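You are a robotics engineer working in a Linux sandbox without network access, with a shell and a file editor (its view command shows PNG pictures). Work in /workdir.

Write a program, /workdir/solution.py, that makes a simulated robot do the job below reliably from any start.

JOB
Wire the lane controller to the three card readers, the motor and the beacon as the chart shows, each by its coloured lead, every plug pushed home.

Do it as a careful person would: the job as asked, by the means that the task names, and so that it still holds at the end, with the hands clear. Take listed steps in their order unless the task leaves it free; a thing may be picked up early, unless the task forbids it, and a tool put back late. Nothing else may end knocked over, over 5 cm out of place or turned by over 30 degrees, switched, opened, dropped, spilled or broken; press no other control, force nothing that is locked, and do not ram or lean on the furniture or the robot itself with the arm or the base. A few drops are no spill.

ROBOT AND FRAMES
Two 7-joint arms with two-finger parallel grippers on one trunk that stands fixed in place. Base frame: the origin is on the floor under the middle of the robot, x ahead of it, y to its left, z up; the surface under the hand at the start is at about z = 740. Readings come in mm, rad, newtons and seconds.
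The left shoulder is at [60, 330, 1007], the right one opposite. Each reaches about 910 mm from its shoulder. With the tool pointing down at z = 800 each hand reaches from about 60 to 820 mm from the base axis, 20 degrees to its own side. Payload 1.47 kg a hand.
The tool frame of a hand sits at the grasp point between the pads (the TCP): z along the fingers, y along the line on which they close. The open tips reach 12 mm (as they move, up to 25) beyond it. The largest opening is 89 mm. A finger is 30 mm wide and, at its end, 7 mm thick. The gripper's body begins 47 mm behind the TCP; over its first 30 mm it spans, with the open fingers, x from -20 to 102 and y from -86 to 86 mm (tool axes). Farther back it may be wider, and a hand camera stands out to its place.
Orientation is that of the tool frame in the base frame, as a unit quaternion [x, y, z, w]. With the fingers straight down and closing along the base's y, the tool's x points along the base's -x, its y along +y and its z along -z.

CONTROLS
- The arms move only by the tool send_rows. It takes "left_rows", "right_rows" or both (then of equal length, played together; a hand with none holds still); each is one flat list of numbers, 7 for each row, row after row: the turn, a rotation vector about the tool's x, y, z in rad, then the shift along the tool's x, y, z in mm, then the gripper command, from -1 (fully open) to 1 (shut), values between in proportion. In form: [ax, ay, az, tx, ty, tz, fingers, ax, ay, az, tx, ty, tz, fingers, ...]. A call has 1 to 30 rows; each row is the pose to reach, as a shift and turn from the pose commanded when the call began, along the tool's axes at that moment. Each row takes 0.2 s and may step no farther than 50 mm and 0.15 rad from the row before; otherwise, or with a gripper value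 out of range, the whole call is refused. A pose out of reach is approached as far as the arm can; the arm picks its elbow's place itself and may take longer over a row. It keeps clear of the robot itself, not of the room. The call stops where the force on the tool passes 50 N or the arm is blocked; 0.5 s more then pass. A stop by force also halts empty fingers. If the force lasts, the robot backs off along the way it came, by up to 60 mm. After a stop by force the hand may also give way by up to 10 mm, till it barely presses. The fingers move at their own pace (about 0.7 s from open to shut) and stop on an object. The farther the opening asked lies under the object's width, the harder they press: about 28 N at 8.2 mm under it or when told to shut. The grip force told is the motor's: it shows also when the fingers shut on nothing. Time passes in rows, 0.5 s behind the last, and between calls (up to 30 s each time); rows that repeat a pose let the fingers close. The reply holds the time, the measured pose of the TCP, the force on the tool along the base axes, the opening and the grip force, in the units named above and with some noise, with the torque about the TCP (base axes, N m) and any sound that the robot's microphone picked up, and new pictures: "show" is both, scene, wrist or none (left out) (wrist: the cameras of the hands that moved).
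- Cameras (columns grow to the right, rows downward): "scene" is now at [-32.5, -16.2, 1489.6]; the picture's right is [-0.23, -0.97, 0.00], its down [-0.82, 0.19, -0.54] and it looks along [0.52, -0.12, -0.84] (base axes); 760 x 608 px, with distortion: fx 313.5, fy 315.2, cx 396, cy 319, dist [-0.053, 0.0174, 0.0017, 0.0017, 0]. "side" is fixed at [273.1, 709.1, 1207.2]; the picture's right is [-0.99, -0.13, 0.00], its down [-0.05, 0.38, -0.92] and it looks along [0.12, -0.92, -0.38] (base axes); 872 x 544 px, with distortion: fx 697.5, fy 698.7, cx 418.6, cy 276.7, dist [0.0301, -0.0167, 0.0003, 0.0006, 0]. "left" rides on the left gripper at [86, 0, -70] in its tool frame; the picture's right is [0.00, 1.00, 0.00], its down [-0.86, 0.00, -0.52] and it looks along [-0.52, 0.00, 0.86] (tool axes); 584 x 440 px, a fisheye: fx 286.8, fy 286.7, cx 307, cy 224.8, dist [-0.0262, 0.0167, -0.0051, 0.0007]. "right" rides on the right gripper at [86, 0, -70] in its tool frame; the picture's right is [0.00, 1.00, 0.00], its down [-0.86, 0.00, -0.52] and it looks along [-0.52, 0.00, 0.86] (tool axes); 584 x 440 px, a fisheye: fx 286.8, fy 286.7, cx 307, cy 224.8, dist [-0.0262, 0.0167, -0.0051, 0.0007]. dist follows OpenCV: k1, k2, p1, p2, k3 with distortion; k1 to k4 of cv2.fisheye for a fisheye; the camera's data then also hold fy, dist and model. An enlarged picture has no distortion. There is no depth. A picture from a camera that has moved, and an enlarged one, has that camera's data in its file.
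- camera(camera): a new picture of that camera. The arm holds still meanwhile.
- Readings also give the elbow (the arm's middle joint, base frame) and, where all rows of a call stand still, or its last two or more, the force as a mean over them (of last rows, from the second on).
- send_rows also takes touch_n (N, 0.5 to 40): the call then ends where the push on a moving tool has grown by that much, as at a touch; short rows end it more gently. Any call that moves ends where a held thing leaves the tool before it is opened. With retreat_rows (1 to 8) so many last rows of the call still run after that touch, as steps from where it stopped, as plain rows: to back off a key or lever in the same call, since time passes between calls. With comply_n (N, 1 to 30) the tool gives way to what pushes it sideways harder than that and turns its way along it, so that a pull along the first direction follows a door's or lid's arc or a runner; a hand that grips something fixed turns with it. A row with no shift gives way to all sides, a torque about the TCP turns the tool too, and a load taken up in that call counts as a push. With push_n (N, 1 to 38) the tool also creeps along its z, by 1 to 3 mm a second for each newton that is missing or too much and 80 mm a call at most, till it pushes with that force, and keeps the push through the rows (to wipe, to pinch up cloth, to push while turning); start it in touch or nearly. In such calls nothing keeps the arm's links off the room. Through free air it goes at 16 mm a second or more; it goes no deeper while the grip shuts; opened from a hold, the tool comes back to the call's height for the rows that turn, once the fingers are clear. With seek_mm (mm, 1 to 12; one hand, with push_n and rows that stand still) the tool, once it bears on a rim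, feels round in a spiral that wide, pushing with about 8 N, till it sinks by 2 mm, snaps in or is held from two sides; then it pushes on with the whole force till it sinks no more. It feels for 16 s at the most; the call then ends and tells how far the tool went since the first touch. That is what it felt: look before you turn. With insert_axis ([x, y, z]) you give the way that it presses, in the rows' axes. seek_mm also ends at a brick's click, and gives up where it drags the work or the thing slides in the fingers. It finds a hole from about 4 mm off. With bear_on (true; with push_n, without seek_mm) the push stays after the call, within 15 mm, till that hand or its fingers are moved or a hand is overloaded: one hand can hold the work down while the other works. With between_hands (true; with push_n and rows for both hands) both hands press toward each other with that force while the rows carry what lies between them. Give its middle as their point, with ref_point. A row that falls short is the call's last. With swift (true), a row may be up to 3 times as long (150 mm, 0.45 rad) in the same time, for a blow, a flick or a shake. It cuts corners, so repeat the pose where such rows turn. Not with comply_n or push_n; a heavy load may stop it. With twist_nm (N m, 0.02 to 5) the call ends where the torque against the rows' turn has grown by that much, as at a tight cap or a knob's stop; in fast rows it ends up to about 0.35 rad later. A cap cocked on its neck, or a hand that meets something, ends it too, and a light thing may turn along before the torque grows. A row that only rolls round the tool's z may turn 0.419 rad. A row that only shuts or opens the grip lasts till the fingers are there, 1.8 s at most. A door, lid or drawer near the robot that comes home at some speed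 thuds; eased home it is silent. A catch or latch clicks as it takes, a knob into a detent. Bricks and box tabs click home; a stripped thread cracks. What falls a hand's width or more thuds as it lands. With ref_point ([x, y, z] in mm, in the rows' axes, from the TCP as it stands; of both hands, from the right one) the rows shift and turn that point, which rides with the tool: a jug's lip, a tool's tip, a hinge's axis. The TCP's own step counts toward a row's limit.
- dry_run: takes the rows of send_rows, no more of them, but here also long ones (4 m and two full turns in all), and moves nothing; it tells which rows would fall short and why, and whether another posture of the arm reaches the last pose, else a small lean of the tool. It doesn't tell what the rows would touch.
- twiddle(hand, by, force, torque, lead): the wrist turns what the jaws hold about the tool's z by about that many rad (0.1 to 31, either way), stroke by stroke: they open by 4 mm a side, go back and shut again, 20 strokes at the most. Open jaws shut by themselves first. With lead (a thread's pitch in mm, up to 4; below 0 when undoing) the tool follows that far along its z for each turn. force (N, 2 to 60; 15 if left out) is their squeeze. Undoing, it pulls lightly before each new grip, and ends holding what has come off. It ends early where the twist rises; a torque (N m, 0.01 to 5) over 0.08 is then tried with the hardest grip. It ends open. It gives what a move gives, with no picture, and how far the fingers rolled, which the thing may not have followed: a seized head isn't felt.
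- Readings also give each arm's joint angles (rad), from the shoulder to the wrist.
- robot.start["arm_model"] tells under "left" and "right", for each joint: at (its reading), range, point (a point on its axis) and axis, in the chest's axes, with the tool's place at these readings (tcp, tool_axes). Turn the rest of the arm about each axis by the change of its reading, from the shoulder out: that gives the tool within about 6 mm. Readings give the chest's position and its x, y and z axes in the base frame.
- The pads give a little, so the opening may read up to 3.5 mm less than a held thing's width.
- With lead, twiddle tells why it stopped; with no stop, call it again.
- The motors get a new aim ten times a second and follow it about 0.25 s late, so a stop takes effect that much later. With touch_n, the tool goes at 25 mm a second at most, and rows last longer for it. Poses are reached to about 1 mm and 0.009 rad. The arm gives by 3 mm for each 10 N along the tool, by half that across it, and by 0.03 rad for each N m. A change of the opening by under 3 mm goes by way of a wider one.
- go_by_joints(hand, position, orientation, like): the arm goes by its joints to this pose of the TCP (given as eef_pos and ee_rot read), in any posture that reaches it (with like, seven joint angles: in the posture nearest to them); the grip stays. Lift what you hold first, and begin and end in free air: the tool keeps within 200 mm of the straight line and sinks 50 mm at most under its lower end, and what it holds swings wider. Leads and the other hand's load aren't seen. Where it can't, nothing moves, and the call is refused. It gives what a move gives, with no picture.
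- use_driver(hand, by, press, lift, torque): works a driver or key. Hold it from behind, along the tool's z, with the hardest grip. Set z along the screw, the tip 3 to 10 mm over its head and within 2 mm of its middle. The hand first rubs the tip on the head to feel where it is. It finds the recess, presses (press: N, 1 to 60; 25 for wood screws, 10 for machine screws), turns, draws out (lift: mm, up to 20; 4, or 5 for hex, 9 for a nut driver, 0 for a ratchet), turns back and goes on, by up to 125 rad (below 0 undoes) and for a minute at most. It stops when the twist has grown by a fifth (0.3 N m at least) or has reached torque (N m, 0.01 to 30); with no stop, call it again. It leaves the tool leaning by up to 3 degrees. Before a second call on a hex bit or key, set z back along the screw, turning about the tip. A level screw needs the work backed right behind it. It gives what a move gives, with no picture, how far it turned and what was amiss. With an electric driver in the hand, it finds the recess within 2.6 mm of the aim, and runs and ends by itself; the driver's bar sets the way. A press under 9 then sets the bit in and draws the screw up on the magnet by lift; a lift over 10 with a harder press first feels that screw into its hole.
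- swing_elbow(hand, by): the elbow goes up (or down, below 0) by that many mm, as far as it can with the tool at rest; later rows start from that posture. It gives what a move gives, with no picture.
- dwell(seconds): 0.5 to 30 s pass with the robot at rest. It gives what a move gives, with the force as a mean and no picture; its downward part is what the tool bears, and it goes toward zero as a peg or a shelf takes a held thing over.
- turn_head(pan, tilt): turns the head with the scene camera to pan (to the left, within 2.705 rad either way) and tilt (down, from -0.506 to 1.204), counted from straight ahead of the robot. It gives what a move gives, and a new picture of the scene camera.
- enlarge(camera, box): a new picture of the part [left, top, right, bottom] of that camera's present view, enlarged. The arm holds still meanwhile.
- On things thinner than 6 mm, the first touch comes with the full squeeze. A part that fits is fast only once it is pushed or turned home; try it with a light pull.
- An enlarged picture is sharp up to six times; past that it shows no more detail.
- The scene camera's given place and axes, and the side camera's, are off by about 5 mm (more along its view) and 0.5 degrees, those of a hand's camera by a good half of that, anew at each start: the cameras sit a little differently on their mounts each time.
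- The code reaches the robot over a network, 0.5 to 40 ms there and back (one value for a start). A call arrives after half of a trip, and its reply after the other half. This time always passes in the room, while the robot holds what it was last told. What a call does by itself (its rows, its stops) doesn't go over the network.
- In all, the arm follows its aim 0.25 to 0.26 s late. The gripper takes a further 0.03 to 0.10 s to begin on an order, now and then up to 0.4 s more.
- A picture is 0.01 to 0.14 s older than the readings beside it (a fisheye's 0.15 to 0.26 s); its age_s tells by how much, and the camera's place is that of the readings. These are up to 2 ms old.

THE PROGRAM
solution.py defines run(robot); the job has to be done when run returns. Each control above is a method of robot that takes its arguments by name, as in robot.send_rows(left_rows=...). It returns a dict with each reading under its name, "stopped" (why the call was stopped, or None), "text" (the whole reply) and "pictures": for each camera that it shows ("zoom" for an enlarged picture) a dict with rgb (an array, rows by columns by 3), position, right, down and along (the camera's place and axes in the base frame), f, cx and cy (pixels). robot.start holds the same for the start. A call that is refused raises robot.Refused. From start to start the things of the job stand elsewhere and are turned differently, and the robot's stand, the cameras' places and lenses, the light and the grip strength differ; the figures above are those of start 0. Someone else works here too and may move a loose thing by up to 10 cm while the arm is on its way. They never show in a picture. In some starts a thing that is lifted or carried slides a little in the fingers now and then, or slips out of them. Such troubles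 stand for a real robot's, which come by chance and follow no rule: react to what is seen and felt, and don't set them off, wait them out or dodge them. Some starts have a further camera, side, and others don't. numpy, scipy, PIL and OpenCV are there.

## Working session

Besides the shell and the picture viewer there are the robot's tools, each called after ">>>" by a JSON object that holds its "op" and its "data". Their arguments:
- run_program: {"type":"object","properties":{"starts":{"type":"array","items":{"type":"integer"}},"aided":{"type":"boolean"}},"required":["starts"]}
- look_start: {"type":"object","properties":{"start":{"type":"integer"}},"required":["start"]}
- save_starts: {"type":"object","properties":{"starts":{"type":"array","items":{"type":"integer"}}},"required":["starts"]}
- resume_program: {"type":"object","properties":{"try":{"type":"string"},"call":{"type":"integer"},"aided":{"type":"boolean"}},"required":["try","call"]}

Start 0 reads:
time: 0.0
left_eef_pos: [387.5, 56.2, 1099.3]
left_ee_rot: [0.0, 1.0, 0.0, 0.0]
left_force: [0.2, -0.5, -0.2]
left_moment: [-0.01, 0.03, 0.0]
left_width: 88.7
left_finger_force: 0.2
left_joint angles: [0.572, -0.171, 0.112, 1.843, 0.019, 1.468, -2.461]
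left_elbow: [56.6, 325.0, 1305.0]
right_eef_pos: [401.9, -229.0, 1072.8]
right_ee_rot: [-0.001, 1.0, 0.0, 0.0]
right_force: [0.8, 1.1, 0.5]
right_moment: [0.02, -0.01, -0.01]
right_width: 88.7
right_finger_force: 0.1
right_joint angles: [1.349, -0.651, -0.764, 2.119, -0.433, 1.531, -2.424]
right_elbow: [60.9, -480.8, 1262.4]
chest position: [-0.1, 0.3, 1007.1]
chest axes: [[1.0, 0.0004, 0.0], [-0.0004, 1.0, 0.0], [0.0, 0.0, 1.0]]
head pan, tilt: [-0.229, 1.004]
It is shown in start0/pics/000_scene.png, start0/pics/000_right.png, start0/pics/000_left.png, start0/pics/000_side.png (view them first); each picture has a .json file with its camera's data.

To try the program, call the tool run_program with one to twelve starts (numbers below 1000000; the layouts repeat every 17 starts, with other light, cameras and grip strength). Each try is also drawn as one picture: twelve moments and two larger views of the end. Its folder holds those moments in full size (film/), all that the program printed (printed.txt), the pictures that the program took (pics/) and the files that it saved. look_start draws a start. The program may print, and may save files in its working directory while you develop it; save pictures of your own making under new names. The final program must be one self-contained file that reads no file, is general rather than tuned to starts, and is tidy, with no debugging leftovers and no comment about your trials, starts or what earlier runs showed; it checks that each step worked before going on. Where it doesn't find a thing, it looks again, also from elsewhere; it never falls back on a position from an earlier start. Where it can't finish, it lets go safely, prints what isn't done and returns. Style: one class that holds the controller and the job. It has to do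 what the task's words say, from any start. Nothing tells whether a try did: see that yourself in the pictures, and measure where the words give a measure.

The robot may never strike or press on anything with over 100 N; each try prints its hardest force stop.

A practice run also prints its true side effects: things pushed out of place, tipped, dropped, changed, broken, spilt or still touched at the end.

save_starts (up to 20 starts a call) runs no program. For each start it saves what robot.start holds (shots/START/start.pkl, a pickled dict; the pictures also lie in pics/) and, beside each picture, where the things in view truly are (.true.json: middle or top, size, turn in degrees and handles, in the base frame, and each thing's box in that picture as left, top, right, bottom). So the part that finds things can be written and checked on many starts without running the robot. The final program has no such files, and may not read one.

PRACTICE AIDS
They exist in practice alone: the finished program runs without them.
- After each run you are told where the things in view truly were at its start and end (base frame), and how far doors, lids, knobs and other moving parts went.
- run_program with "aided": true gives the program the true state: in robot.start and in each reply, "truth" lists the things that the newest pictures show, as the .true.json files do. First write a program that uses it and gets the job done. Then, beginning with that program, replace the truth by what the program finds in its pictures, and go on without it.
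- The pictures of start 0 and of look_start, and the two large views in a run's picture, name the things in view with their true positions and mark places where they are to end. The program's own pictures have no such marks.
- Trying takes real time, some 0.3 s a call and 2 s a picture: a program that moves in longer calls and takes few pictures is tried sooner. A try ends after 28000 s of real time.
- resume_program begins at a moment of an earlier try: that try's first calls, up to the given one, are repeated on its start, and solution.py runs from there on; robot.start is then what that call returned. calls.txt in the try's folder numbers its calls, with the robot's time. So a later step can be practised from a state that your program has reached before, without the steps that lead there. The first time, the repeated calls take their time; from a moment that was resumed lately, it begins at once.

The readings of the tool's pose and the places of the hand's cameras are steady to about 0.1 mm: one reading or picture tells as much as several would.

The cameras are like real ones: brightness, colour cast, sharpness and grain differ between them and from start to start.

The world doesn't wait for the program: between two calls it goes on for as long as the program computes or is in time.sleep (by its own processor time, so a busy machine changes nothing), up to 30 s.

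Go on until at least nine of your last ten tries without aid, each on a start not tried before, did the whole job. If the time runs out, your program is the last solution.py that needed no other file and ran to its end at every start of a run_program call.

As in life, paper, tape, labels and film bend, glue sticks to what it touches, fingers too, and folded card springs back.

```bash
cd /workdir; ls -laR . | head -100; nproc; free -g; python3 -c "import numpy, scipy, cv2, PIL; print(numpy.__version__, scipy.__version__, cv2.__version__, PIL.__version__)"; python3 --version
```

```text
.:
total 16
drwxr-xr-x  4 agent agent 4096 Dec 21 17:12 .
drwxr-xr-x 22 root  root  4096 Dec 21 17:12 ..
drwxr-xr-x  2 agent agent 4096 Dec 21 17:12 pics
drwxr-xr-x  3 agent agent 4096 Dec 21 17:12 start0

./pics:
total 8
drwxr-xr-x 2 agent agent 4096 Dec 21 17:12 .
drwxr-xr-x 4 agent agent 4096 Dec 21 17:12 ..

./start0:
total 12
drwxr-xr-x 3 agent agent 4096 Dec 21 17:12 .
drwxr-xr-x 4 agent agent 4096 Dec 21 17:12 ..
drwxr-xr-x 2 agent agent 4096 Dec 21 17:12 pics

./start0/pics:
total 1788
drwxr-xr-x 2 agent agent   4096 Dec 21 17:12 .
drwxr-xr-x 3 agent agent   4096 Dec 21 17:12 ..
-rw-r--r-- 1 agent agent    268 Jan  1  1970 000_left.json
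-rw-r--r-- 1 agent agent 332066 Jan  1  1970 000_left.png
-rw-r--r-- 1 agent agent    272 Jan  1  1970 000_right.json
-rw-r--r-- 1 agent agent 338538 Jan  1  1970 000_right.png
-rw-r--r-- 1 agent agent    273 Jan  1  1970 000_scene.json
-rw-r--r-- 1 agent agent 549527 Jan  1  1970 000_scene.png
-rw-r--r-- 1 agent agent    273 Jan  1  1970 000_side.json
-rw-r--r-- 1 agent agent 574792 Jan  1  1970 000_side.png
2
               total        used        free      shared  buff/cache   available
Mem:               3           0           3           0           0           3
Swap:              0           0           0
2.3.5 1.16.1 4.12.0 12.3.0
Python 3.13.15
```

View /workdir/start0/pics/000_scene.png

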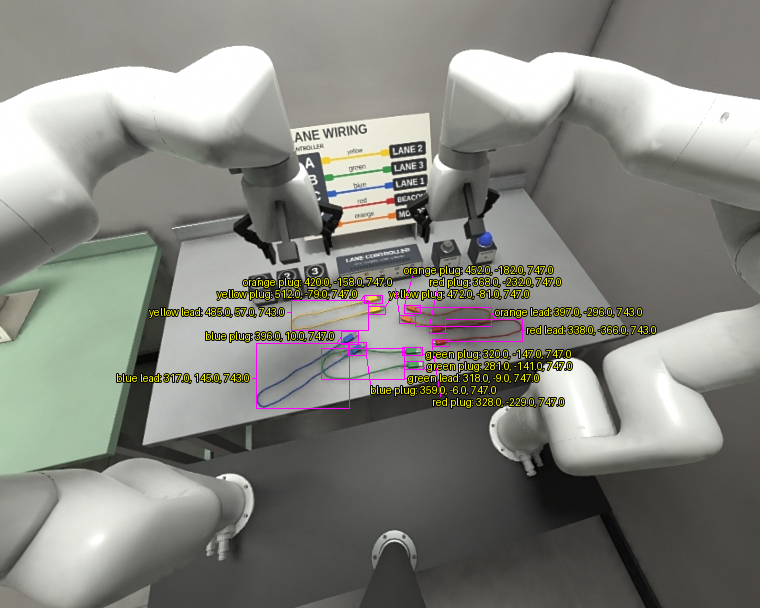

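View /workdir/start0/pics/000_right.png

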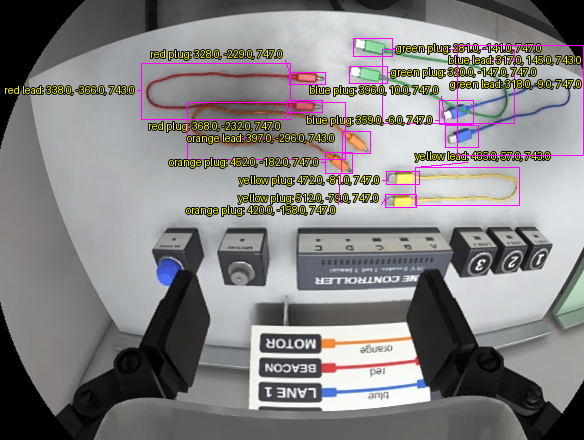

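View /workdir/start0/pics/000_left.png

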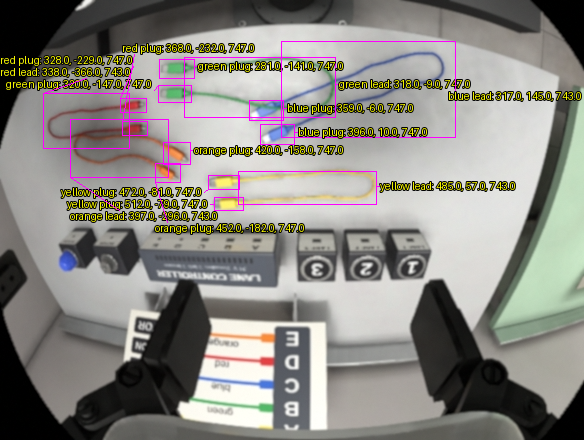

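View /workdir/start0/pics/000_side.png

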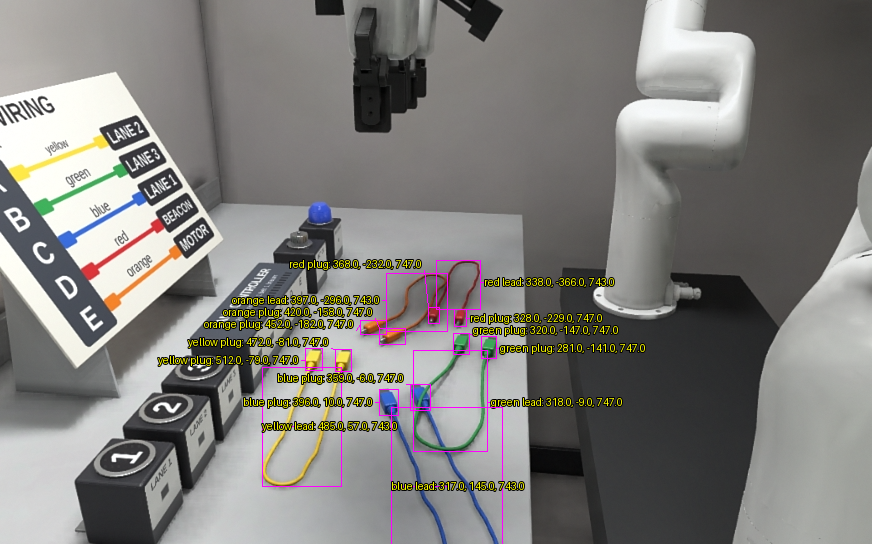

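>>> {"op": "save_starts", "data": {"starts": [0,1,2,3,4,5,6,7,8,9,10,11,12,13,14,15,16]}}

```text
shots/0: start.pkl, pics/000_scene.true.json, pics/000_right.true.json, pics/000_left.true.json, pics/000_side.true.json
shots/1: start.pkl, pics/000_scene.true.json, pics/000_right.true.json, pics/000_left.true.json, pics/000_side.true.json
shots/2: start.pkl, pics/000_scene.true.json, pics/000_right.true.json, pics/000_left.true.json, pics/000_side.true.json
shots/3: start.pkl, pics/000_scene.true.json, pics/000_right.true.json, pics/000_left.true.json, pics/000_side.true.json
shots/4: start.pkl, pics/000_scene.true.json, pics/000_right.true.json, pics/000_left.true.json, pics/000_side.true.json
shots/5: start.pkl, pics/000_scene.true.json, pics/000_right.true.json, pics/000_left.true.json, pics/000_side.true.json
shots/6: start.pkl, pics/000_scene.true.json, pics/000_right.true.json, pics/000_left.true.json, pics/000_side.true.json
shots/7: start.pkl, pics/000_scene.true.json, pics/000_right.true.json, pics/000_left.true.json, pics/000_side.true.json
shots/8: start.pkl, pics/000_scene.true.json, pics/000_right.true.json, pics/000_left.true.json, pics/000_side.true.json
shots/9: start.pkl, pics/000_scene.true.json, pics/000_right.true.json, pics/000_left.true.json, pics/000_side.true.json
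shots/10: start.pkl, pics/000_scene.true.json, pics/000_right.true.json, pics/000_left.true.json, pics/000_side.true.json
shots/11: start.pkl, pics/000_scene.true.json, pics/000_right.true.json, pics/000_left.true.json, pics/000_side.true.json
shots/12: start.pkl, pics/000_scene.true.json, pics/000_right.true.json, pics/000_left.true.json, pics/000_side.true.json
shots/13: start.pkl, pics/000_scene.true.json, pics/000_right.true.json, pics/000_left.true.json, pics/000_side.true.json
shots/14: start.pkl, pics/000_scene.true.json, pics/000_right.true.json, pics/000_left.true.json, pics/000_side.true.json
shots/15: start.pkl, pics/000_scene.true.json, pics/000_right.true.json, pics/000_left.true.json, pics/000_side.true.json
shots/16: start.pkl, pics/000_scene.true.json, pics/000_right.true.json, pics/000_left.true.json, pics/000_side.true.json
```

```bash
cd /workdir; cat start0/pics/*.json; ls -R shots | head -40
```

```text
{"position": [301.8, 55.8, 1169.0], "right": [-0.0001, 1.0, -0.0011], "down": [0.8559, 0.0006, 0.517], "along": [0.517, -0.0009, -0.8559], "f": 286.8, "cx": 307.0, "cy": 224.8, "fy": 286.7, "dist": [-0.0262, 0.0167, -0.0051, 0.0007], "model": "fisheye", "age_s": 0.19}{"position": [315.6, -229.3, 1142.1], "right": [-0.0003, 1.0, -0.001], "down": [0.8557, 0.0008, 0.5175], "along": [0.5175, -0.0008, -0.8557], "f": 286.8, "cx": 307.0, "cy": 224.8, "fy": 286.7, "dist": [-0.0262, 0.0167, -0.0051, 0.0007], "model": "fisheye", "age_s": 0.195}{"position": [-32.5, -16.2, 1489.6], "right": [-0.2269, -0.9739, 0.0], "down": [-0.8213, 0.1913, -0.5375], "along": [0.5235, -0.122, -0.8433], "f": 313.5, "cx": 396.0, "cy": 319.0, "fy": 315.2, "dist": [-0.053, 0.0174, 0.0017, 0.0017, 0], "model": "radial", "age_s": 0.053}{"position": [273.1, 709.1, 1207.2], "right": [-0.9916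, -0.1292, 0.0], "down": [-0.0495, 0.38, -0.9237], "along": [0.1193, -0.9159, -0.3832], "f": 697.5, "cx": 418.6, "cy": 276.7, "fy": 698.7, "dist": [0.0301, -0.0167, 0.0003, 0.0006, 0], "model": "radial", "age_s": 0.097}shots:
0
1
10
11
12
13
14
15
16
2
3
4
5
6
7
8
9

shots/0:
pics
start.pkl

shots/0/pics:
000_left.json
000_left.png
000_left.true.json
000_right.json
000_right.png
000_right.true.json
000_scene.json
000_scene.png
000_scene.true.json
000_side.json
000_side.png
000_side.true.json

shots/1:
pics
start.pkl
```

```bash
cd /workdir; cat shots/0/pics/000_scene.true.json; echo; python3 -c "
import pickle
d=pickle.load(open('shots/0/start.pkl','rb'))
for k,v in d.items():
    if k=='pictures':
        for c,p in v.items(): print(c,{a:(b if a!='rgb' else b.shape) for a,b in p.items()})
    else: print(k,repr(v))
"
```

```text
{"time_s": 0.0, "things": [{"name": "yellow lead", "centre": [485.0, 57.0, 743.0], "corners": [[469.0, 159.0, 742.0], [471.0, -58.0, 747.0], [511.0, -56.0, 747.0], [496.0, 158.0, 742.0]], "top_z": 747.0, "box": [291, 300, 368, 330]}, {"name": "yellow plug", "centre": [472.0, -81.0, 747.0], "size": [16.0, 14.0, 51.0], "yaw": -177.0, "tilt": 90, "foot_top_z": [740.0, 754.0], "box": [368, 306, 385, 314]}, {"name": "yellow plug", "centre": [512.0, -79.0, 747.0], "size": [16.0, 14.0, 51.0], "yaw": -177.0, "tilt": 90, "foot_top_z": [740.0, 754.0], "box": [364, 295, 382, 303]}, {"name": "green lead", "centre": [318.0, -9.0, 747.0], "corners": [[284.0, -118.0, 747.0], [324.0, -124.0, 747.0], [353.0, 77.0, 750.0], [304.0, 83.0, 744.0]], "top_z": 756.0, "box": [321, 348, 404, 379]}, {"name": "green plug", "centre": [281.0, -141.0, 747.0], "size": [16.0, 14.0, 51.0], "yaw": 172.0, "tilt": 90, "foot_top_z": [740.0, 754.0], "box": [404, 361, 423, 369]}, {"name":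 "green plug", "centre": [320.0, -147.0, 747.0], "size": [16.0, 14.0, 51.0], "yaw": 172.0, "tilt": 90, "foot_top_z": [740.0, 754.0], "box": [402, 347, 422, 355]}, {"name": "blue lead", "centre": [317.0, 145.0, 743.0], "corners": [[259.0, 245.0, 742.0], [350.0, 16.0, 747.0], [387.0, 32.0, 747.0], [290.0, 258.0, 742.0]], "top_z": 747.0, "box": [256, 343, 349, 408]}, {"name": "blue plug", "centre": [359.0, -6.0, 747.0], "size": [16.0, 14.0, 51.0], "yaw": -157.0, "tilt": 90, "foot_top_z": [740.0, 754.0], "box": [348, 342, 366, 355]}, {"name": "blue plug", "centre": [396.0, 10.0, 747.0], "size": [16.0, 14.0, 51.0], "yaw": -157.0, "tilt": 90, "foot_top_z": [740.0, 754.0], "box": [341, 331, 358, 344]}, {"name": "red lead", "centre": [338.0, -366.0, 743.0], "corners": [[316.0, -463.0, 742.0], [344.0, -464.0, 742.0], [366.0, -254.0, 747.0], [326.0, -251.0, 747.0]], "top_z": 747.0, "box": [445, 319, 522, 341]}, {"name": "red plug", "centre": [328.0, -229.0, 747.0], "size": [14.0, 14.0, 48.0], "yaw": -4.0, "tilt": 90, "foot_top_z": [740.0, 754.0], "box": [432, 339, 449, 346]}, {"name": "red plug", "centre": [368.0, -232.0, 747.0], "size": [14.0, 14.0, 48.0], "yaw": -4.0, "tilt": 90, "foot_top_z": [740.0, 754.0], "box": [429, 326, 445, 333]}, {"name": "orange lead", "centre": [397.0, -296.0, 743.0], "corners": [[368.0, -389.0, 742.0], [396.0, -397.0, 742.0], [439.0, -199.0, 747.0], [407.0, -176.0, 747.0]], "top_z": 747.0, "box": [415, 307, 491, 326]}, {"name": "orange plug", "centre": [420.0, -158.0, 747.0], "size": [14.0, 14.0, 48.0], "yaw": -37.0, "tilt": 90, "foot_top_z": [740.0, 754.0], "box": [399, 315, 415, 323]}, {"name": "orange plug", "centre": [452.0, -182.0, 747.0], "size": [14.0, 14.0, 48.0], "yaw": -37.0, "tilt": 90, "foot_top_z": [740.0, 754.0], "box": [404, 305, 420,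 313]}]}
stopped None
text 'time: 0.0\nleft_eef_pos: [387.5, 56.2, 1099.3]\nleft_ee_rot: [0.0, 1.0, 0.0, 0.0]\nleft_force: [0.2, -0.5, -0.2]\nleft_moment: [-0.01, 0.03, 0.0]\nleft_width: 88.7\nleft_finger_force: 0.2\nleft_joint angles: [0.572, -0.171, 0.112, 1.843, 0.019, 1.468, -2.461]\nleft_elbow: [56.6, 325.0, 1305.0]\nright_eef_pos: [401.9, -229.0, 1072.8]\nright_ee_rot: [-0.001, 1.0, 0.0, 0.0]\nright_force: [0.8, 1.1, 0.5]\nright_moment: [0.02, -0.01, -0.01]\nright_width: 88.7\nright_finger_force: 0.1\nright_joint angles: [1.349, -0.651, -0.764, 2.119, -0.433, 1.531, -2.424]\nright_elbow: [60.9, -480.8, 1262.4]\nchest position: [-0.1, 0.3, 1007.1]\nchest axes: [[1.0, 0.0004, 0.0], [-0.0004, 1.0, 0.0], [0.0, 0.0, 1.0]]\nhead pan, tilt: [-0.229, 1.004]'
time 0.0
left_eef_pos [387.5, 56.2, 1099.3]
left_ee_rot [0.0, 1.0, 0.0, 0.0]
left_force [0.2, -0.5, -0.2]
left_moment [-0.01, 0.03, 0.0]
left_width 88.7
left_finger_force 0.2
left_joint angles [0.572, -0.171, 0.112, 1.843, 0.019, 1.468, -2.461]
left_elbow [56.6, 325.0, 1305.0]
right_eef_pos [401.9, -229.0, 1072.8]
right_ee_rot [-0.001, 1.0, 0.0, 0.0]
right_force [0.8, 1.1, 0.5]
right_moment [0.02, -0.01, -0.01]
right_width 88.7
right_finger_force 0.1
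right_joint angles [1.349, -0.651, -0.764, 2.119, -0.433, 1.531, -2.424]
right_elbow [60.9, -480.8, 1262.4]
chest position [-0.1, 0.3, 1007.1]
chest axes [[1.0, 0.0004, 0.0], [-0.0004, 1.0, 0.0], [0.0, 0.0, 1.0]]
head pan, tilt [-0.229, 1.004]
scene {'position': array([ -32.5,  -16.2, 1489.6]), 'right': array([-0.2269, -0.9739,  0.    ]), 'down': array([-0.8213,  0.1913, -0.5375]), 'along': array([ 0.5235, -0.122 , -0.8433]), 'f': 313.5, 'cx': 396.0, 'cy': 319.0, 'fy': 315.2, 'dist': array([-0.053 ,  0.0174,  0.0017,  0.0017,  0.    ]), 'model': 'radial', 'age_s': 0.053, 'rgb': (608, 760, 3)}
right {'position': array([ 315.6, -229.3, 1142.1]), 'right': array([-3.e-04,  1.e+00, -1.e-03]), 'down': array([8.557e-01, 8.000e-04, 5.175e-01]), 'along': array([ 5.175e-01, -8.000e-04, -8.557e-01]), 'f': 286.8, 'cx': 307.0, 'cy': 224.8, 'fy': 286.7, 'dist': array([-0.0262,  0.0167, -0.0051,  0.0007]), 'model': 'fisheye', 'age_s': 0.195, 'rgb': (440, 584, 3)}
left {'position': array([ 301.8,   55.8, 1169. ]), 'right': array([-1.0e-04,  1.0e+00, -1.1e-03]), 'down': array([8.559e-01, 6.000e-04, 5.170e-01]), 'along': array([ 0.517 , -0.0009, -0.8559]), 'f': 286.8, 'cx': 307.0, 'cy': 224.8, 'fy': 286.7, 'dist': array([-0.0262,  0.0167, -0.0051,  0.0007]), 'model': 'fisheye', 'age_s': 0.19, 'rgb': (440, 584, 3)}
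side {'position': array([ 273.1,  709.1, 1207.2]), 'right': array([-0.9916, -0.1292,  0.    ]), 'down': array([-0.0495,  0.38  , -0.9237]), 'along': array([ 0.1193, -0.9159, -0.3832]), 'f': 697.5, 'cx': 418.6, 'cy': 276.7, 'fy': 698.7, 'dist': array([ 0.0301, -0.0167,  0.0003,  0.0006,  0.    ]), 'model': 'radial', 'age_s': 0.097, 'rgb': (544, 872, 3)}
arm_model {'left': {'at': [0.57177, -0.17052, 0.1117, 1.84377, 0.01902, 1.4673, -2.46126], 'range': [[-3.05433, 3.05433], [-2.02458, 2.05949], [-3.05433, 3.05433], [-0.05236, 3.15905], [-3.05433, 3.05433], [-1.65806, 3.10669], [-3.05433, 3.05433]], 'point': [[60.0, 330.0, 0.0], [60.0, 330.0, 0.0], [18.2, 356.9, 288.8], [58.3, 324.2, 297.6], [328.5, 103.8, 339.3], [328.5, 103.8, 339.3], [387.6, 56.0, 242.3]], 'axis': [[0.0, 0.0, -1.0], [0.5411, 0.841, 0.0], [0.1427, -0.0918, -0.9855], [0.6302, 0.7762, 0.0189], [-0.7735, 0.6254, 0.1032], [0.6287, 0.7776, 0.0], [0.0, 0.0, 1.0]], 'slides': [False, False, False, False, False, False, False], 'tcp': [387.6, 56.0, 92.5], 'tool_axes': [[-1.0, -0.0004, 0.0], [-0.0004, 1.0, 0.0], [0.0, 0.0, -1.0]]}, 'right': {'at': [1.35001, -0.65066, -0.76411, 2.11813, -0.43284, 1.52996, -2.42479], 'range': [[-3.05433, 3.05433], [-2.02458, 2.05949], [-3.05433, 3.05433], [-0.05236, 3.15905], [-3.05433, 3.05433], [-1.65806, 3.10669], [-3.05433, 3.05433]], 'point': [[60.0, -330.0, 0.0], [60.0, -330.0, 0.0], [21.1, -503.2, 233.1], [63.2, -481.7, 256.1], [344.6, -279.3, 312.5], [344.6, -279.3, 312.5], [401.9, -229.4, 215.5]], 'axis': [[0.0, 0.0, 1.0], [-0.9757, 0.2191, 0.0], [-0.1327, -0.591, 0.7957], [-0.5839, 0.6953, 0.419], [0.753, 0.6568, -0.0407], [-0.6574, 0.7536, -0.0001], [0.0003, 0.0001, -1.0]], 'slides': [False, False, False, False, False, False, False], 'tcp': [401.9, -229.4, 65.7], 'tool_axes':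 [[-1.0, -0.0006, -0.0003], [-0.0006, 1.0, 0.0001], [0.0003, 0.0001, -1.0]]}}
```

```bash
cd /workdir; mkdir -p v; python3 -c "
from PIL import Image
for grp,name in ((range(0,6),'a'),(range(6,12),'b'),(range(12,17),'c')):
    W=Image.new('RGB',(3*660,2*500))
    for k,i in enumerate(grp):
        im=Image.open(f'shots/{i}/pics/000_scene.png').crop((160,100,600,433)).resize((660,500),Image.LANCZOS)
        W.paste(im,((k%3)*660,(k//3)*500))
    W.save(f'v/scenes_{name}.png')
"
```

```text
(no output)
```

View /workdir/v/scenes_a.png

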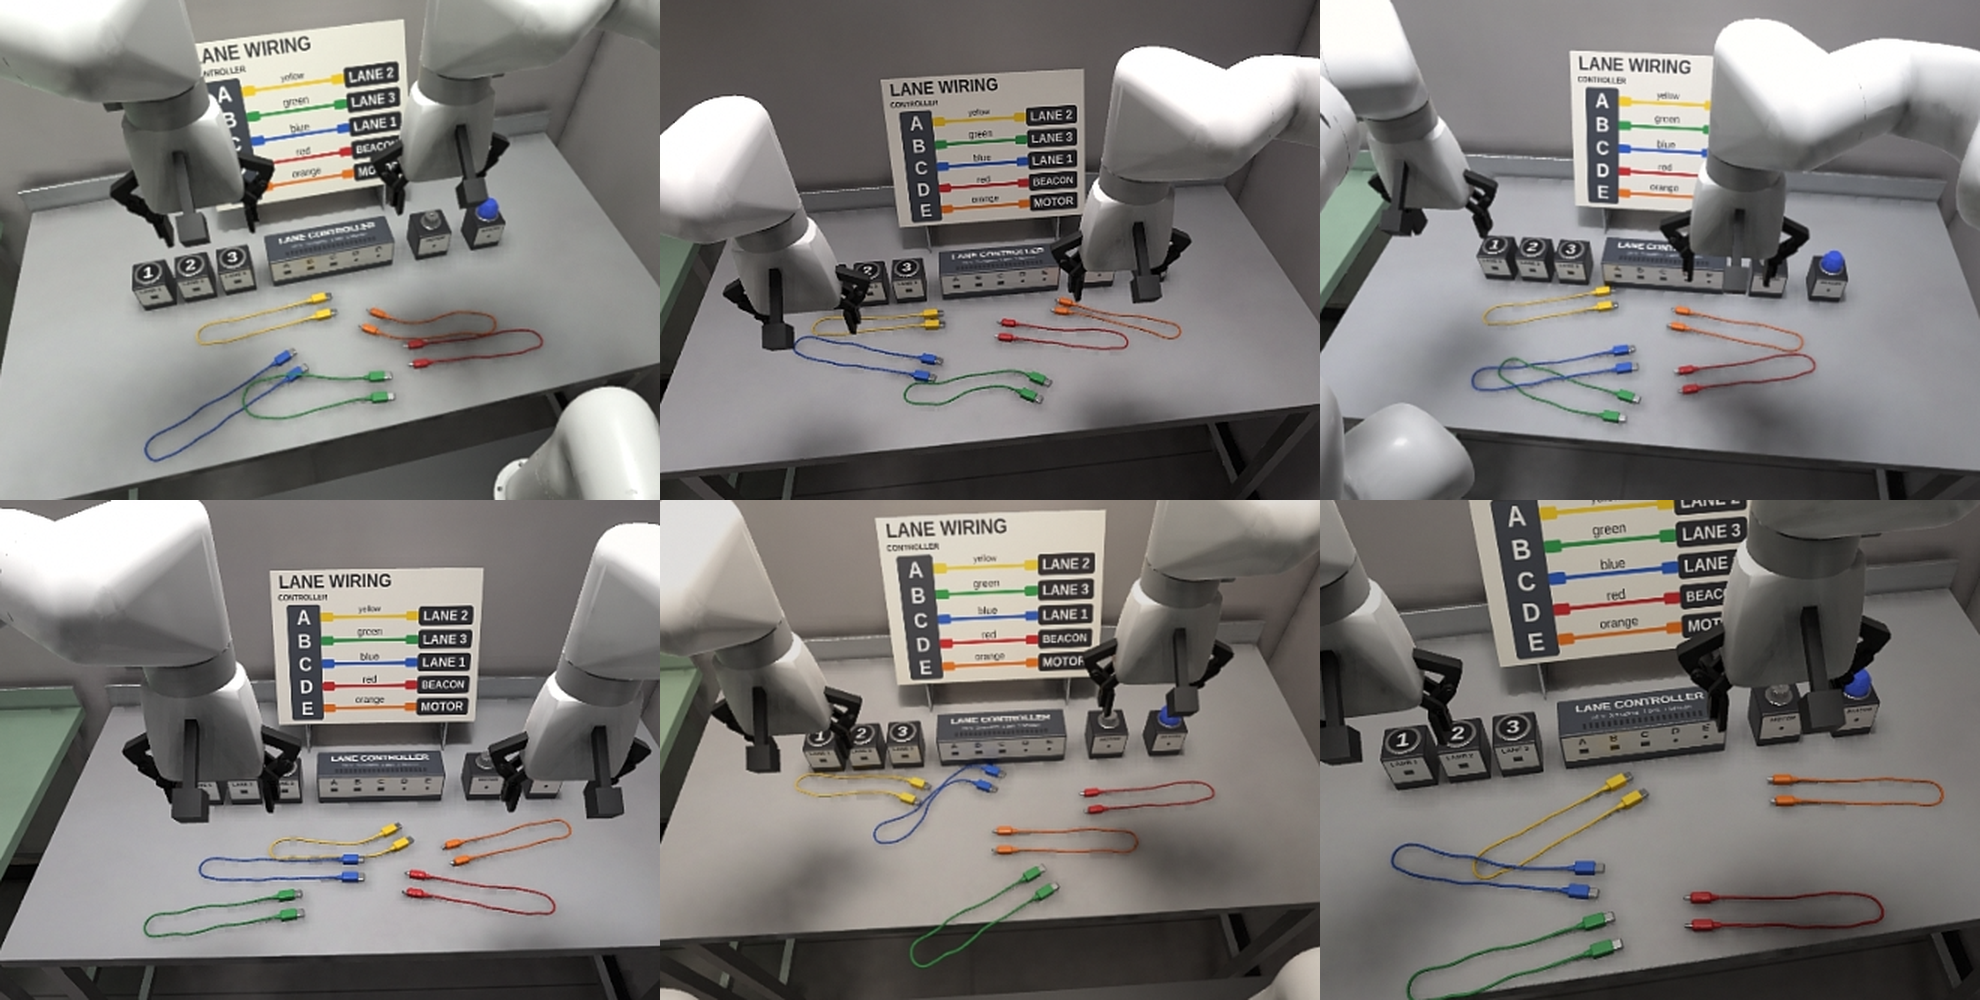

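View /workdir/v/scenes_b.png

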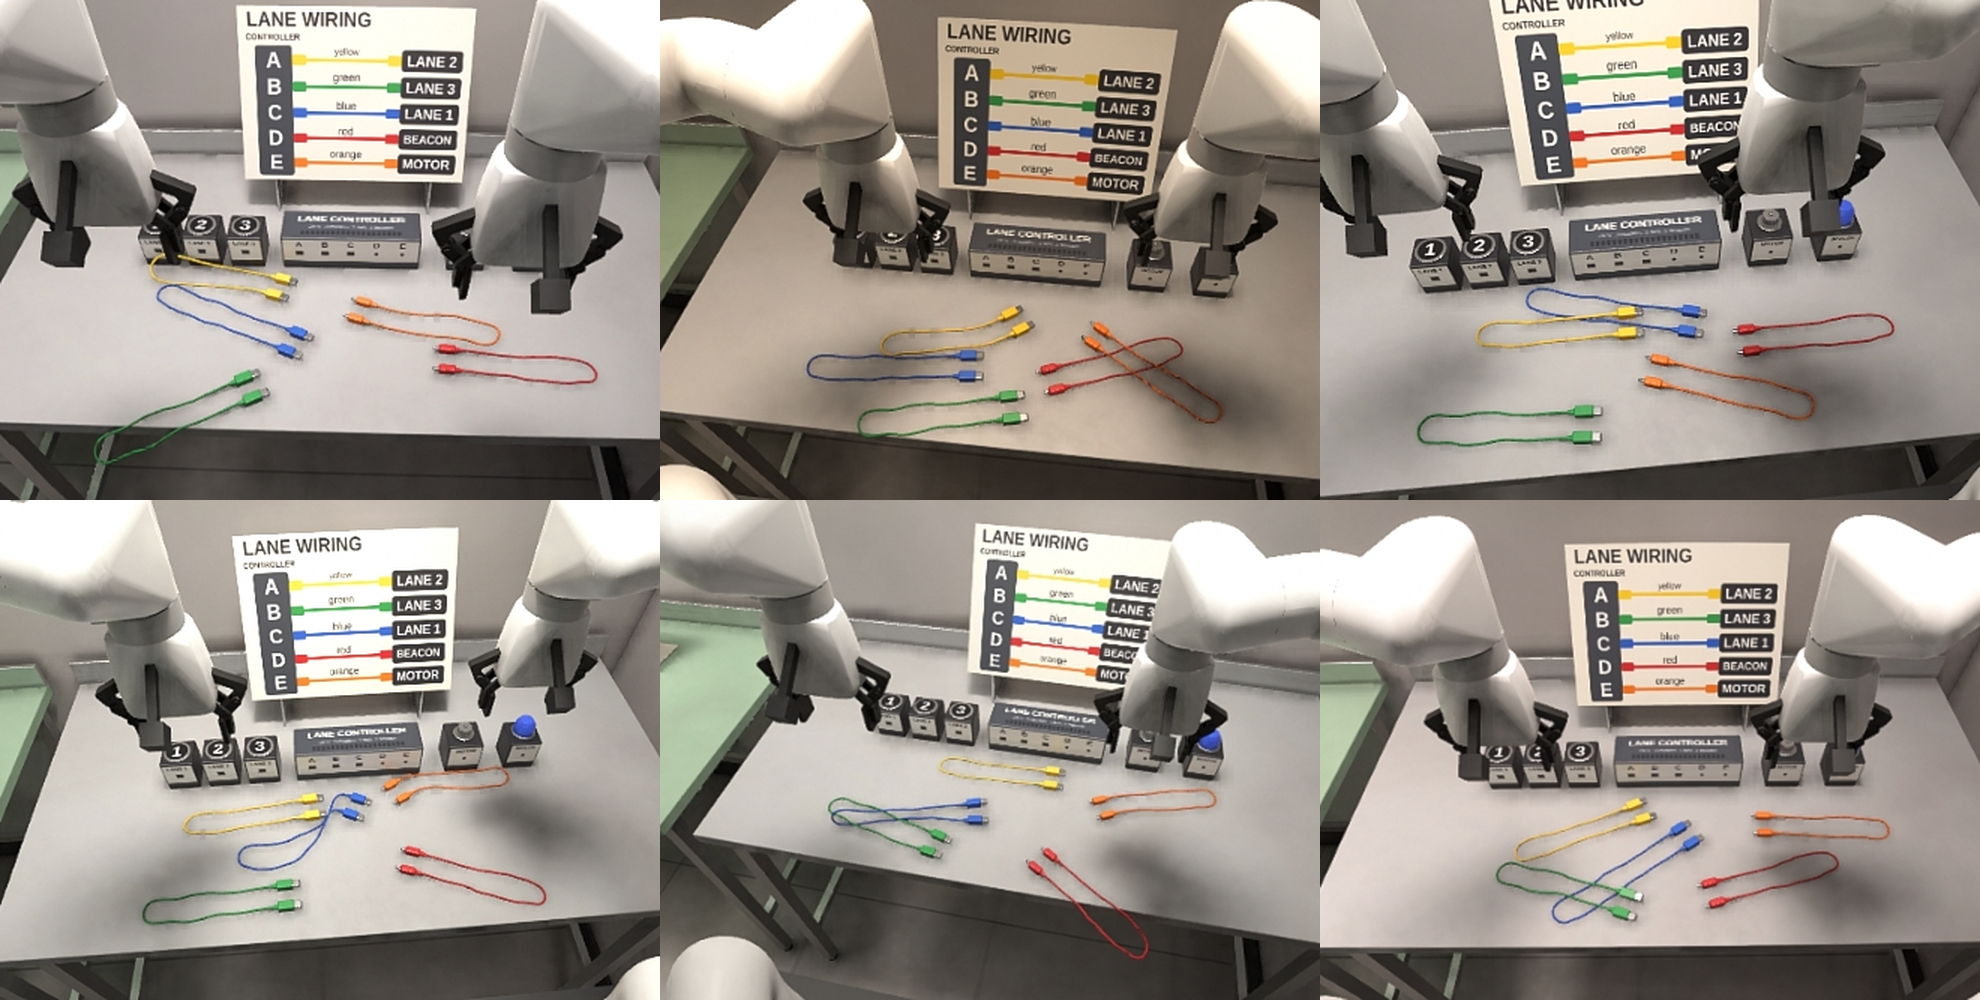

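View /workdir/v/scenes_c.png

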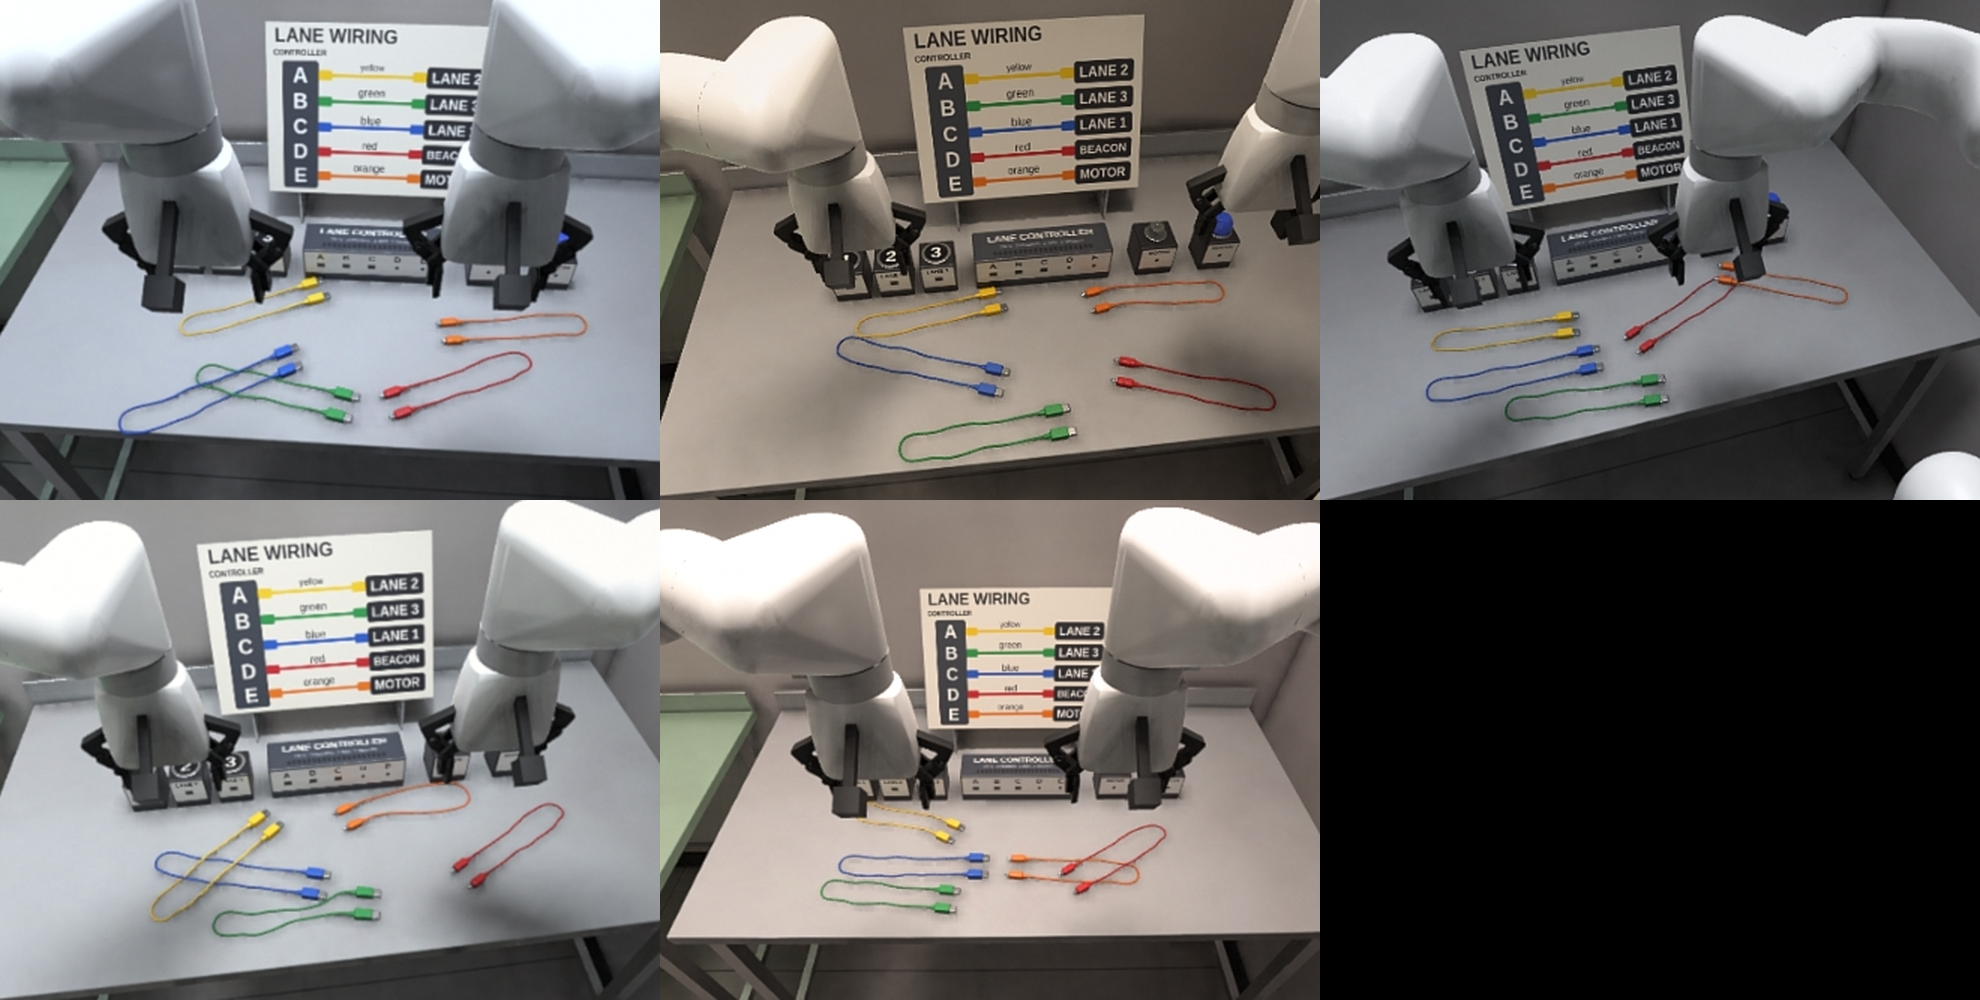

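```bash
cd /workdir; python3 -c "
import pickle,json,glob,numpy as np
for i in range(17):
    d=pickle.load(open(f'shots/{i}/start.pkl','rb'))
    print(i,d['left_eef_pos'],d['right_eef_pos'],d['chest position'],d['head pan, tilt'],d['pictures']['scene']['position'],round(d['pictures']['scene']['f']),d['pictures']['left']['f'],d['pictures']['left']['rgb'].shape,list(d['pictures']), d['arm_model']['left']['point'][0])
    th={}
    for f in glob.glob(f'shots/{i}/pics/*.true.json'):
        for t in json.load(open(f))['things']:
            th[(t['name'],tuple(t['centre']))]=t
    print('    ',' | '.join(f\"{k[0][:3]} {k[1][0]:.0f},{k[1][1]:.0f},{k[1][2]:.0f} y{t['yaw']:.0f}\" for k,t in sorted(th.items()) if 'plug' in k[0]), set(k[0] for k in th if 'plug' not in k[0] and 'lead' not in k[0]))
"
```

```text
0 [387.5, 56.2, 1099.3] [401.9, -229.0, 1072.8] [-0.1, 0.3, 1007.1] [-0.229, 1.004] [ -32.5  -16.2 1489.6] 314 286.8 (440, 584, 3) ['scene', 'right', 'left', 'side'] [60.0, 330.0, 0.0]
     blu 359,-6,747 y-157 | blu 396,10,747 y-157 | gre 281,-141,747 y172 | gre 320,-147,747 y172 | ora 420,-158,747 y-37 | ora 452,-182,747 y-37 | red 328,-229,747 y-4 | red 368,-232,747 y-4 | yel 472,-81,747 y-177 | yel 512,-79,747 y-177 set()
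1 [419.0, 196.7, 1022.2] [421.0, -192.7, 1045.5] [-0.1, 0.0, 1007.0] [-0.112, 0.86] [ -22.6   -8.9 1500.4] 328 286.8 (440, 584, 3) ['scene', 'right', 'left', 'side'] [60.0, 330.0, 0.0]
     blu 520,96,747 y161 | blu 558,83,747 y161 | gre 456,-95,747 y147 | gre 490,-116,747 y147 | ora 651,-189,747 y-17 | ora 675,-202,747 y-28 | red 594,-67,747 y-13 | red 631,-77,747 y-15 | yel 644,76,747 y176 | yel 674,79,747 y180 set()
2 [448.5, 360.2, 1049.8] [390.5, -28.8, 1052.8] [-0.1, 0.2, 1007.0] [0.089, 0.935] [ -26.7    6.8 1494.5] 320 286.8 (440, 584, 3) ['scene', 'right', 'left', 'side'] [60.0, 330.0, 0.0]
     blu 420,132,747 y-166 | blu 458,144,747 y-165 | gre 322,140,747 y176 | gre 363,120,747 y167 | ora 522,42,747 y-8 | ora 562,37,747 y-8 | red 387,10,747 y15 | red 426,20,747 y15 | yel 560,192,747 y-165 | yel 598,203,747 y-165 set()
3 [370.2, 127.1, 1110.2] [395.9, -239.4, 1076.8] [-0.1, -0.1, 1007.0] [-0.031, 0.853] [ -21.8   -2.5 1500.9] 348 286.8 (440, 584, 3) ['scene', 'right', 'left', 'side'] [60.0, 330.0, 0.0]
     blu 527,-7,747 y178 | blu 567,-8,747 y178 | gre 452,98,747 y-172 | gre 491,104,747 y-172 | ora 559,-210,747 y16 | ora 598,-199,747 y16 | red 490,-118,747 y-12 | red 529,-126,747 y-12 | yel 600,-103,747 y-151 | yel 635,-84,747 y-151 set()
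4 [401.1, 230.8, 1045.5] [419.8, -195.1, 1078.3] [-0.0, -0.1, 1007.0] [-0.063, 0.998] [ -30.5   -4.4 1489.9] 326 286.8 (440, 584, 3) ['scene', 'right', 'left', 'side'] [60.0, 330.0, 0.0]
     blu 556,17,747 y154 | blu 592,0,747 y154 | gre 326,-79,747 y-152 | gre 361,-60,747 y-152 | ora 411,-14,747 y-3 | ora 451,-16,747 y-3 | red 488,-189,747 y4 | red 528,-186,747 y4 | yel 535,164,747 y154 | yel 571,146,747 y154 set()
5 [421.9, 190.0, 1052.0] [356.3, -162.1, 1095.9] [0.0, -0.1, 1007.1] [-0.145, 0.976] [ -29.6  -10.5 1491.6] 424 286.8 (440, 584, 3) ['scene', 'right', 'left', 'side'] [60.0, 330.0, 0.0]
     blu 397,47,747 y165 | blu 433,36,747 y171 | gre 311,24,747 y-171 | gre 351,30,747 y-171 | ora 502,-261,747 y-8 | ora 542,-267,747 y-8 | red 324,-106,747 y-7 | red 364,-111,747 y-7 | yel 539,-40,747 y-154 | yel 575,-21,747 y-156 set()
6 [389.8, 249.2, 1101.4] [365.1, -141.1, 1084.2] [-0.1, -0.1, 1006.8] [0.024, 0.906] [ -24.7    1.9 1496.8] 382 286.8 (440, 584, 3) ['scene', 'right', 'left', 'side'] [60.0, 330.0, 0.0]
     blu 521,127,747 y157 | blu 557,111,747 y157 | gre 431,172,747 y-152 | gre 466,190,747 y-152 | ora 592,18,747 y-19 | ora 630,5,747 y-19 | red 492,-130,747 y-4 | red 532,-133,747 y-4 | yel 641,162,747 y163 | yel 680,150,747 y163 set()
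7 [412.3, 210.2, 1028.2] [434.8, -158.8, 1029.6] [-0.1, 0.1, 1007.0] [0.105, 0.955] [ -27.9    7.7 1493.1] 343 286.8 (440, 584, 3) ['scene', 'right', 'left', 'side'] [60.0, 330.0, 0.0]
     blu 396,124,747 y-174 | blu 436,128,747 y-174 | gre 327,43,747 y-167 | gre 366,52,747 y-167 | ora 483,-81,747 y-35 | ora 516,-96,747 y-37 | red 387,-24,747 y21 | red 424,-8,747 y23 | yel 500,45,747 y-144 | yel 532,68,747 y-144 set()
8 [404.1, 225.5, 1054.8] [360.4, -153.2, 1085.3] [-0.1, 0.2, 1006.9] [-0.099, 0.997] [ -30.5   -7.1 1490. ] 366 286.8 (440, 584, 3) ['scene', 'right', 'left', 'side'] [60.0, 330.0, 0.0]
     blu 441,-76,747 y164 | blu 480,-86,747 y164 | gre 279,92,747 y176 | gre 319,89,747 y176 | ora 356,-14,747 y-19 | ora 394,-27,747 y-19 | red 396,-171,747 y2 | red 436,-169,747 y2 | yel 447,19,747 y179 | yel 487,18,747 y-179 set()
9 [431.9, 166.4, 1064.9] [491.6, -285.5, 1029.1] [0.0, -0.1, 1007.2] [-0.091, 0.958] [ -28.    -6.7 1492.8] 324 286.8 (440, 584, 3) ['scene', 'right', 'left', 'side'] [60.0, 330.0, 0.0]
     blu 519,-47,747 y153 | blu 555,-65,747 y153 | gre 339,77,747 y-177 | gre 379,79,747 y-177 | ora 551,-150,747 y30 | ora 586,-130,747 y30 | red 391,-136,747 y-21 | red 428,-151,747 y-21 | yel 523,27,747 y-175 | yel 563,30,747 y-175 set()
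10 [416.4, 332.0, 1072.4] [493.5, -85.7, 1018.4] [-0.1, 0.0, 1007.1] [0.188, 0.941] [ -28.    14.1 1494.1] 318 286.8 (440, 584, 3) ['scene', 'right', 'left', 'side'] [60.0, 330.0, 0.0]
     blu 514,185,748 y-120 | blu 555,198,748 y-114 | gre 427,254,747 y171 | gre 465,245,747 y164 | ora 577,-66,747 y28 | ora 612,-47,747 y28 | red 430,54,747 y-34 | red 463,31,747 y-34 | yel 632,54,747 y-179 | yel 672,54,747 y-179 set()
11 [415.7, 203.5, 1036.5] [423.2, -187.3, 1030.9] [0.1, -0.1, 1007.1] [-0.012, 0.939] [-2.6700e+01 -9.0000e-01  1.4942e+03] 327 286.8 (440, 584, 3) ['scene', 'right', 'left', 'side'] [60.0, 330.0, 0.0]
     blu 476,-43,747 y-145 | blu 510,-20,747 y-145 | gre 336,79,747 y160 | gre 371,69,749 y161 | ora 498,-180,747 y-2 | ora 538,-181,747 y-2 | red 354,-82,747 y17 | red 392,-71,747 y17 | yel 532,47,747 y-160 | yel 567,67,747 y-155 set()
12 [350.1, 175.2, 1104.7] [380.3, -93.9, 1092.2] [0.1, -0.1, 1007.1] [0.065, 0.869] [ -22.6    5.2 1499.7] 380 286.8 (440, 584, 3) ['scene', 'right', 'left', 'side'] [60.0, 330.0, 0.0]
     blu 503,156,747 y-150 | blu 539,167,747 y-149 | gre 424,70,747 y167 | gre 463,61,747 y167 | ora 581,-116,747 y9 | ora 621,-109,747 y9 | red 435,-32,747 y25 | red 471,-15,747 y25 | yel 662,126,747 y-156 | yel 698,142,747 y-156 set()
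13 [441.2, 139.0, 1011.8] [411.0, -320.9, 1052.8] [0.2, 0.2, 1007.0] [-0.11, 0.942] [ -27.2   -8.3 1494. ] 351 286.8 (440, 584, 3) ['scene', 'right', 'left', 'side'] [60.0, 330.0, 0.0]
     blu 398,0,747 y159 | blu 436,-14,747 y159 | gre 311,-103,747 y-176 | gre 351,-100,747 y-176 | ora 541,-216,747 y12 | ora 580,-207,747 y12 | red 387,-221,747 y-19 | red 425,-234,747 y-19 | yel 560,-23,747 y-172 | yel 599,-17,747 y-172 set()
14 [455.5, 81.9, 1034.2] [416.0, -202.7, 1033.0] [-0.1, 0.1, 1007.0] [-0.269, 0.904] [ -27.3  -20.7 1496.9] 346 286.8 (440, 584, 3) ['scene', 'right', 'left', 'side'] [60.0, 330.0, 0.0]
     blu 501,-23,747 y179 | blu 541,-24,747 y179 | gre 411,-114,747 y173 | gre 451,-119,747 y173 | ora 637,-320,747 y-29 | ora 673,-340,747 y-29 | red 522,-131,747 y26 | red 559,-114,747 y26 | yel 589,5,747 y174 | yel 629,0,747 y174 set()
15 [440.7, 141.8, 1036.6] [406.0, -222.1, 1049.2] [0.0, 0.0, 1006.9] [-0.127, 0.888] [ -24.2   -9.9 1498.2] 364 286.8 (440, 584, 3) ['scene', 'right', 'left', 'side'] [60.0, 330.0, 0.0]
     blu 446,-1,747 y164 | blu 485,-13,747 y164 | gre 398,-81,747 y168 | gre 437,-89,747 y168 | ora 581,-89,747 y23 | ora 618,-74,747 y23 | red 437,-276,747 y31 | red 471,-255,747 y31 | yel 584,57,747 y-138 | yel 615,82,747 y-142 set()
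16 [363.9, 144.8, 1114.9] [371.3, -125.1, 1115.6] [0.1, 0.1, 1007.0] [-0.024, 0.857] [ -21.9   -2.  1500.6] 316 286.8 (440, 584, 3) ['scene', 'right', 'left', 'side'] [60.0, 330.0, 0.0]
     blu 510,66,747 y179 | blu 550,65,747 y179 | gre 435,123,747 y173 | gre 474,119,747 y173 | ora 508,-13,747 y-7 | ora 548,-18,747 y-2 | red 476,-139,747 y30 | red 520,-115,747 y34 | yel 605,137,747 y150 | yel 639,117,747 y150 set()
```

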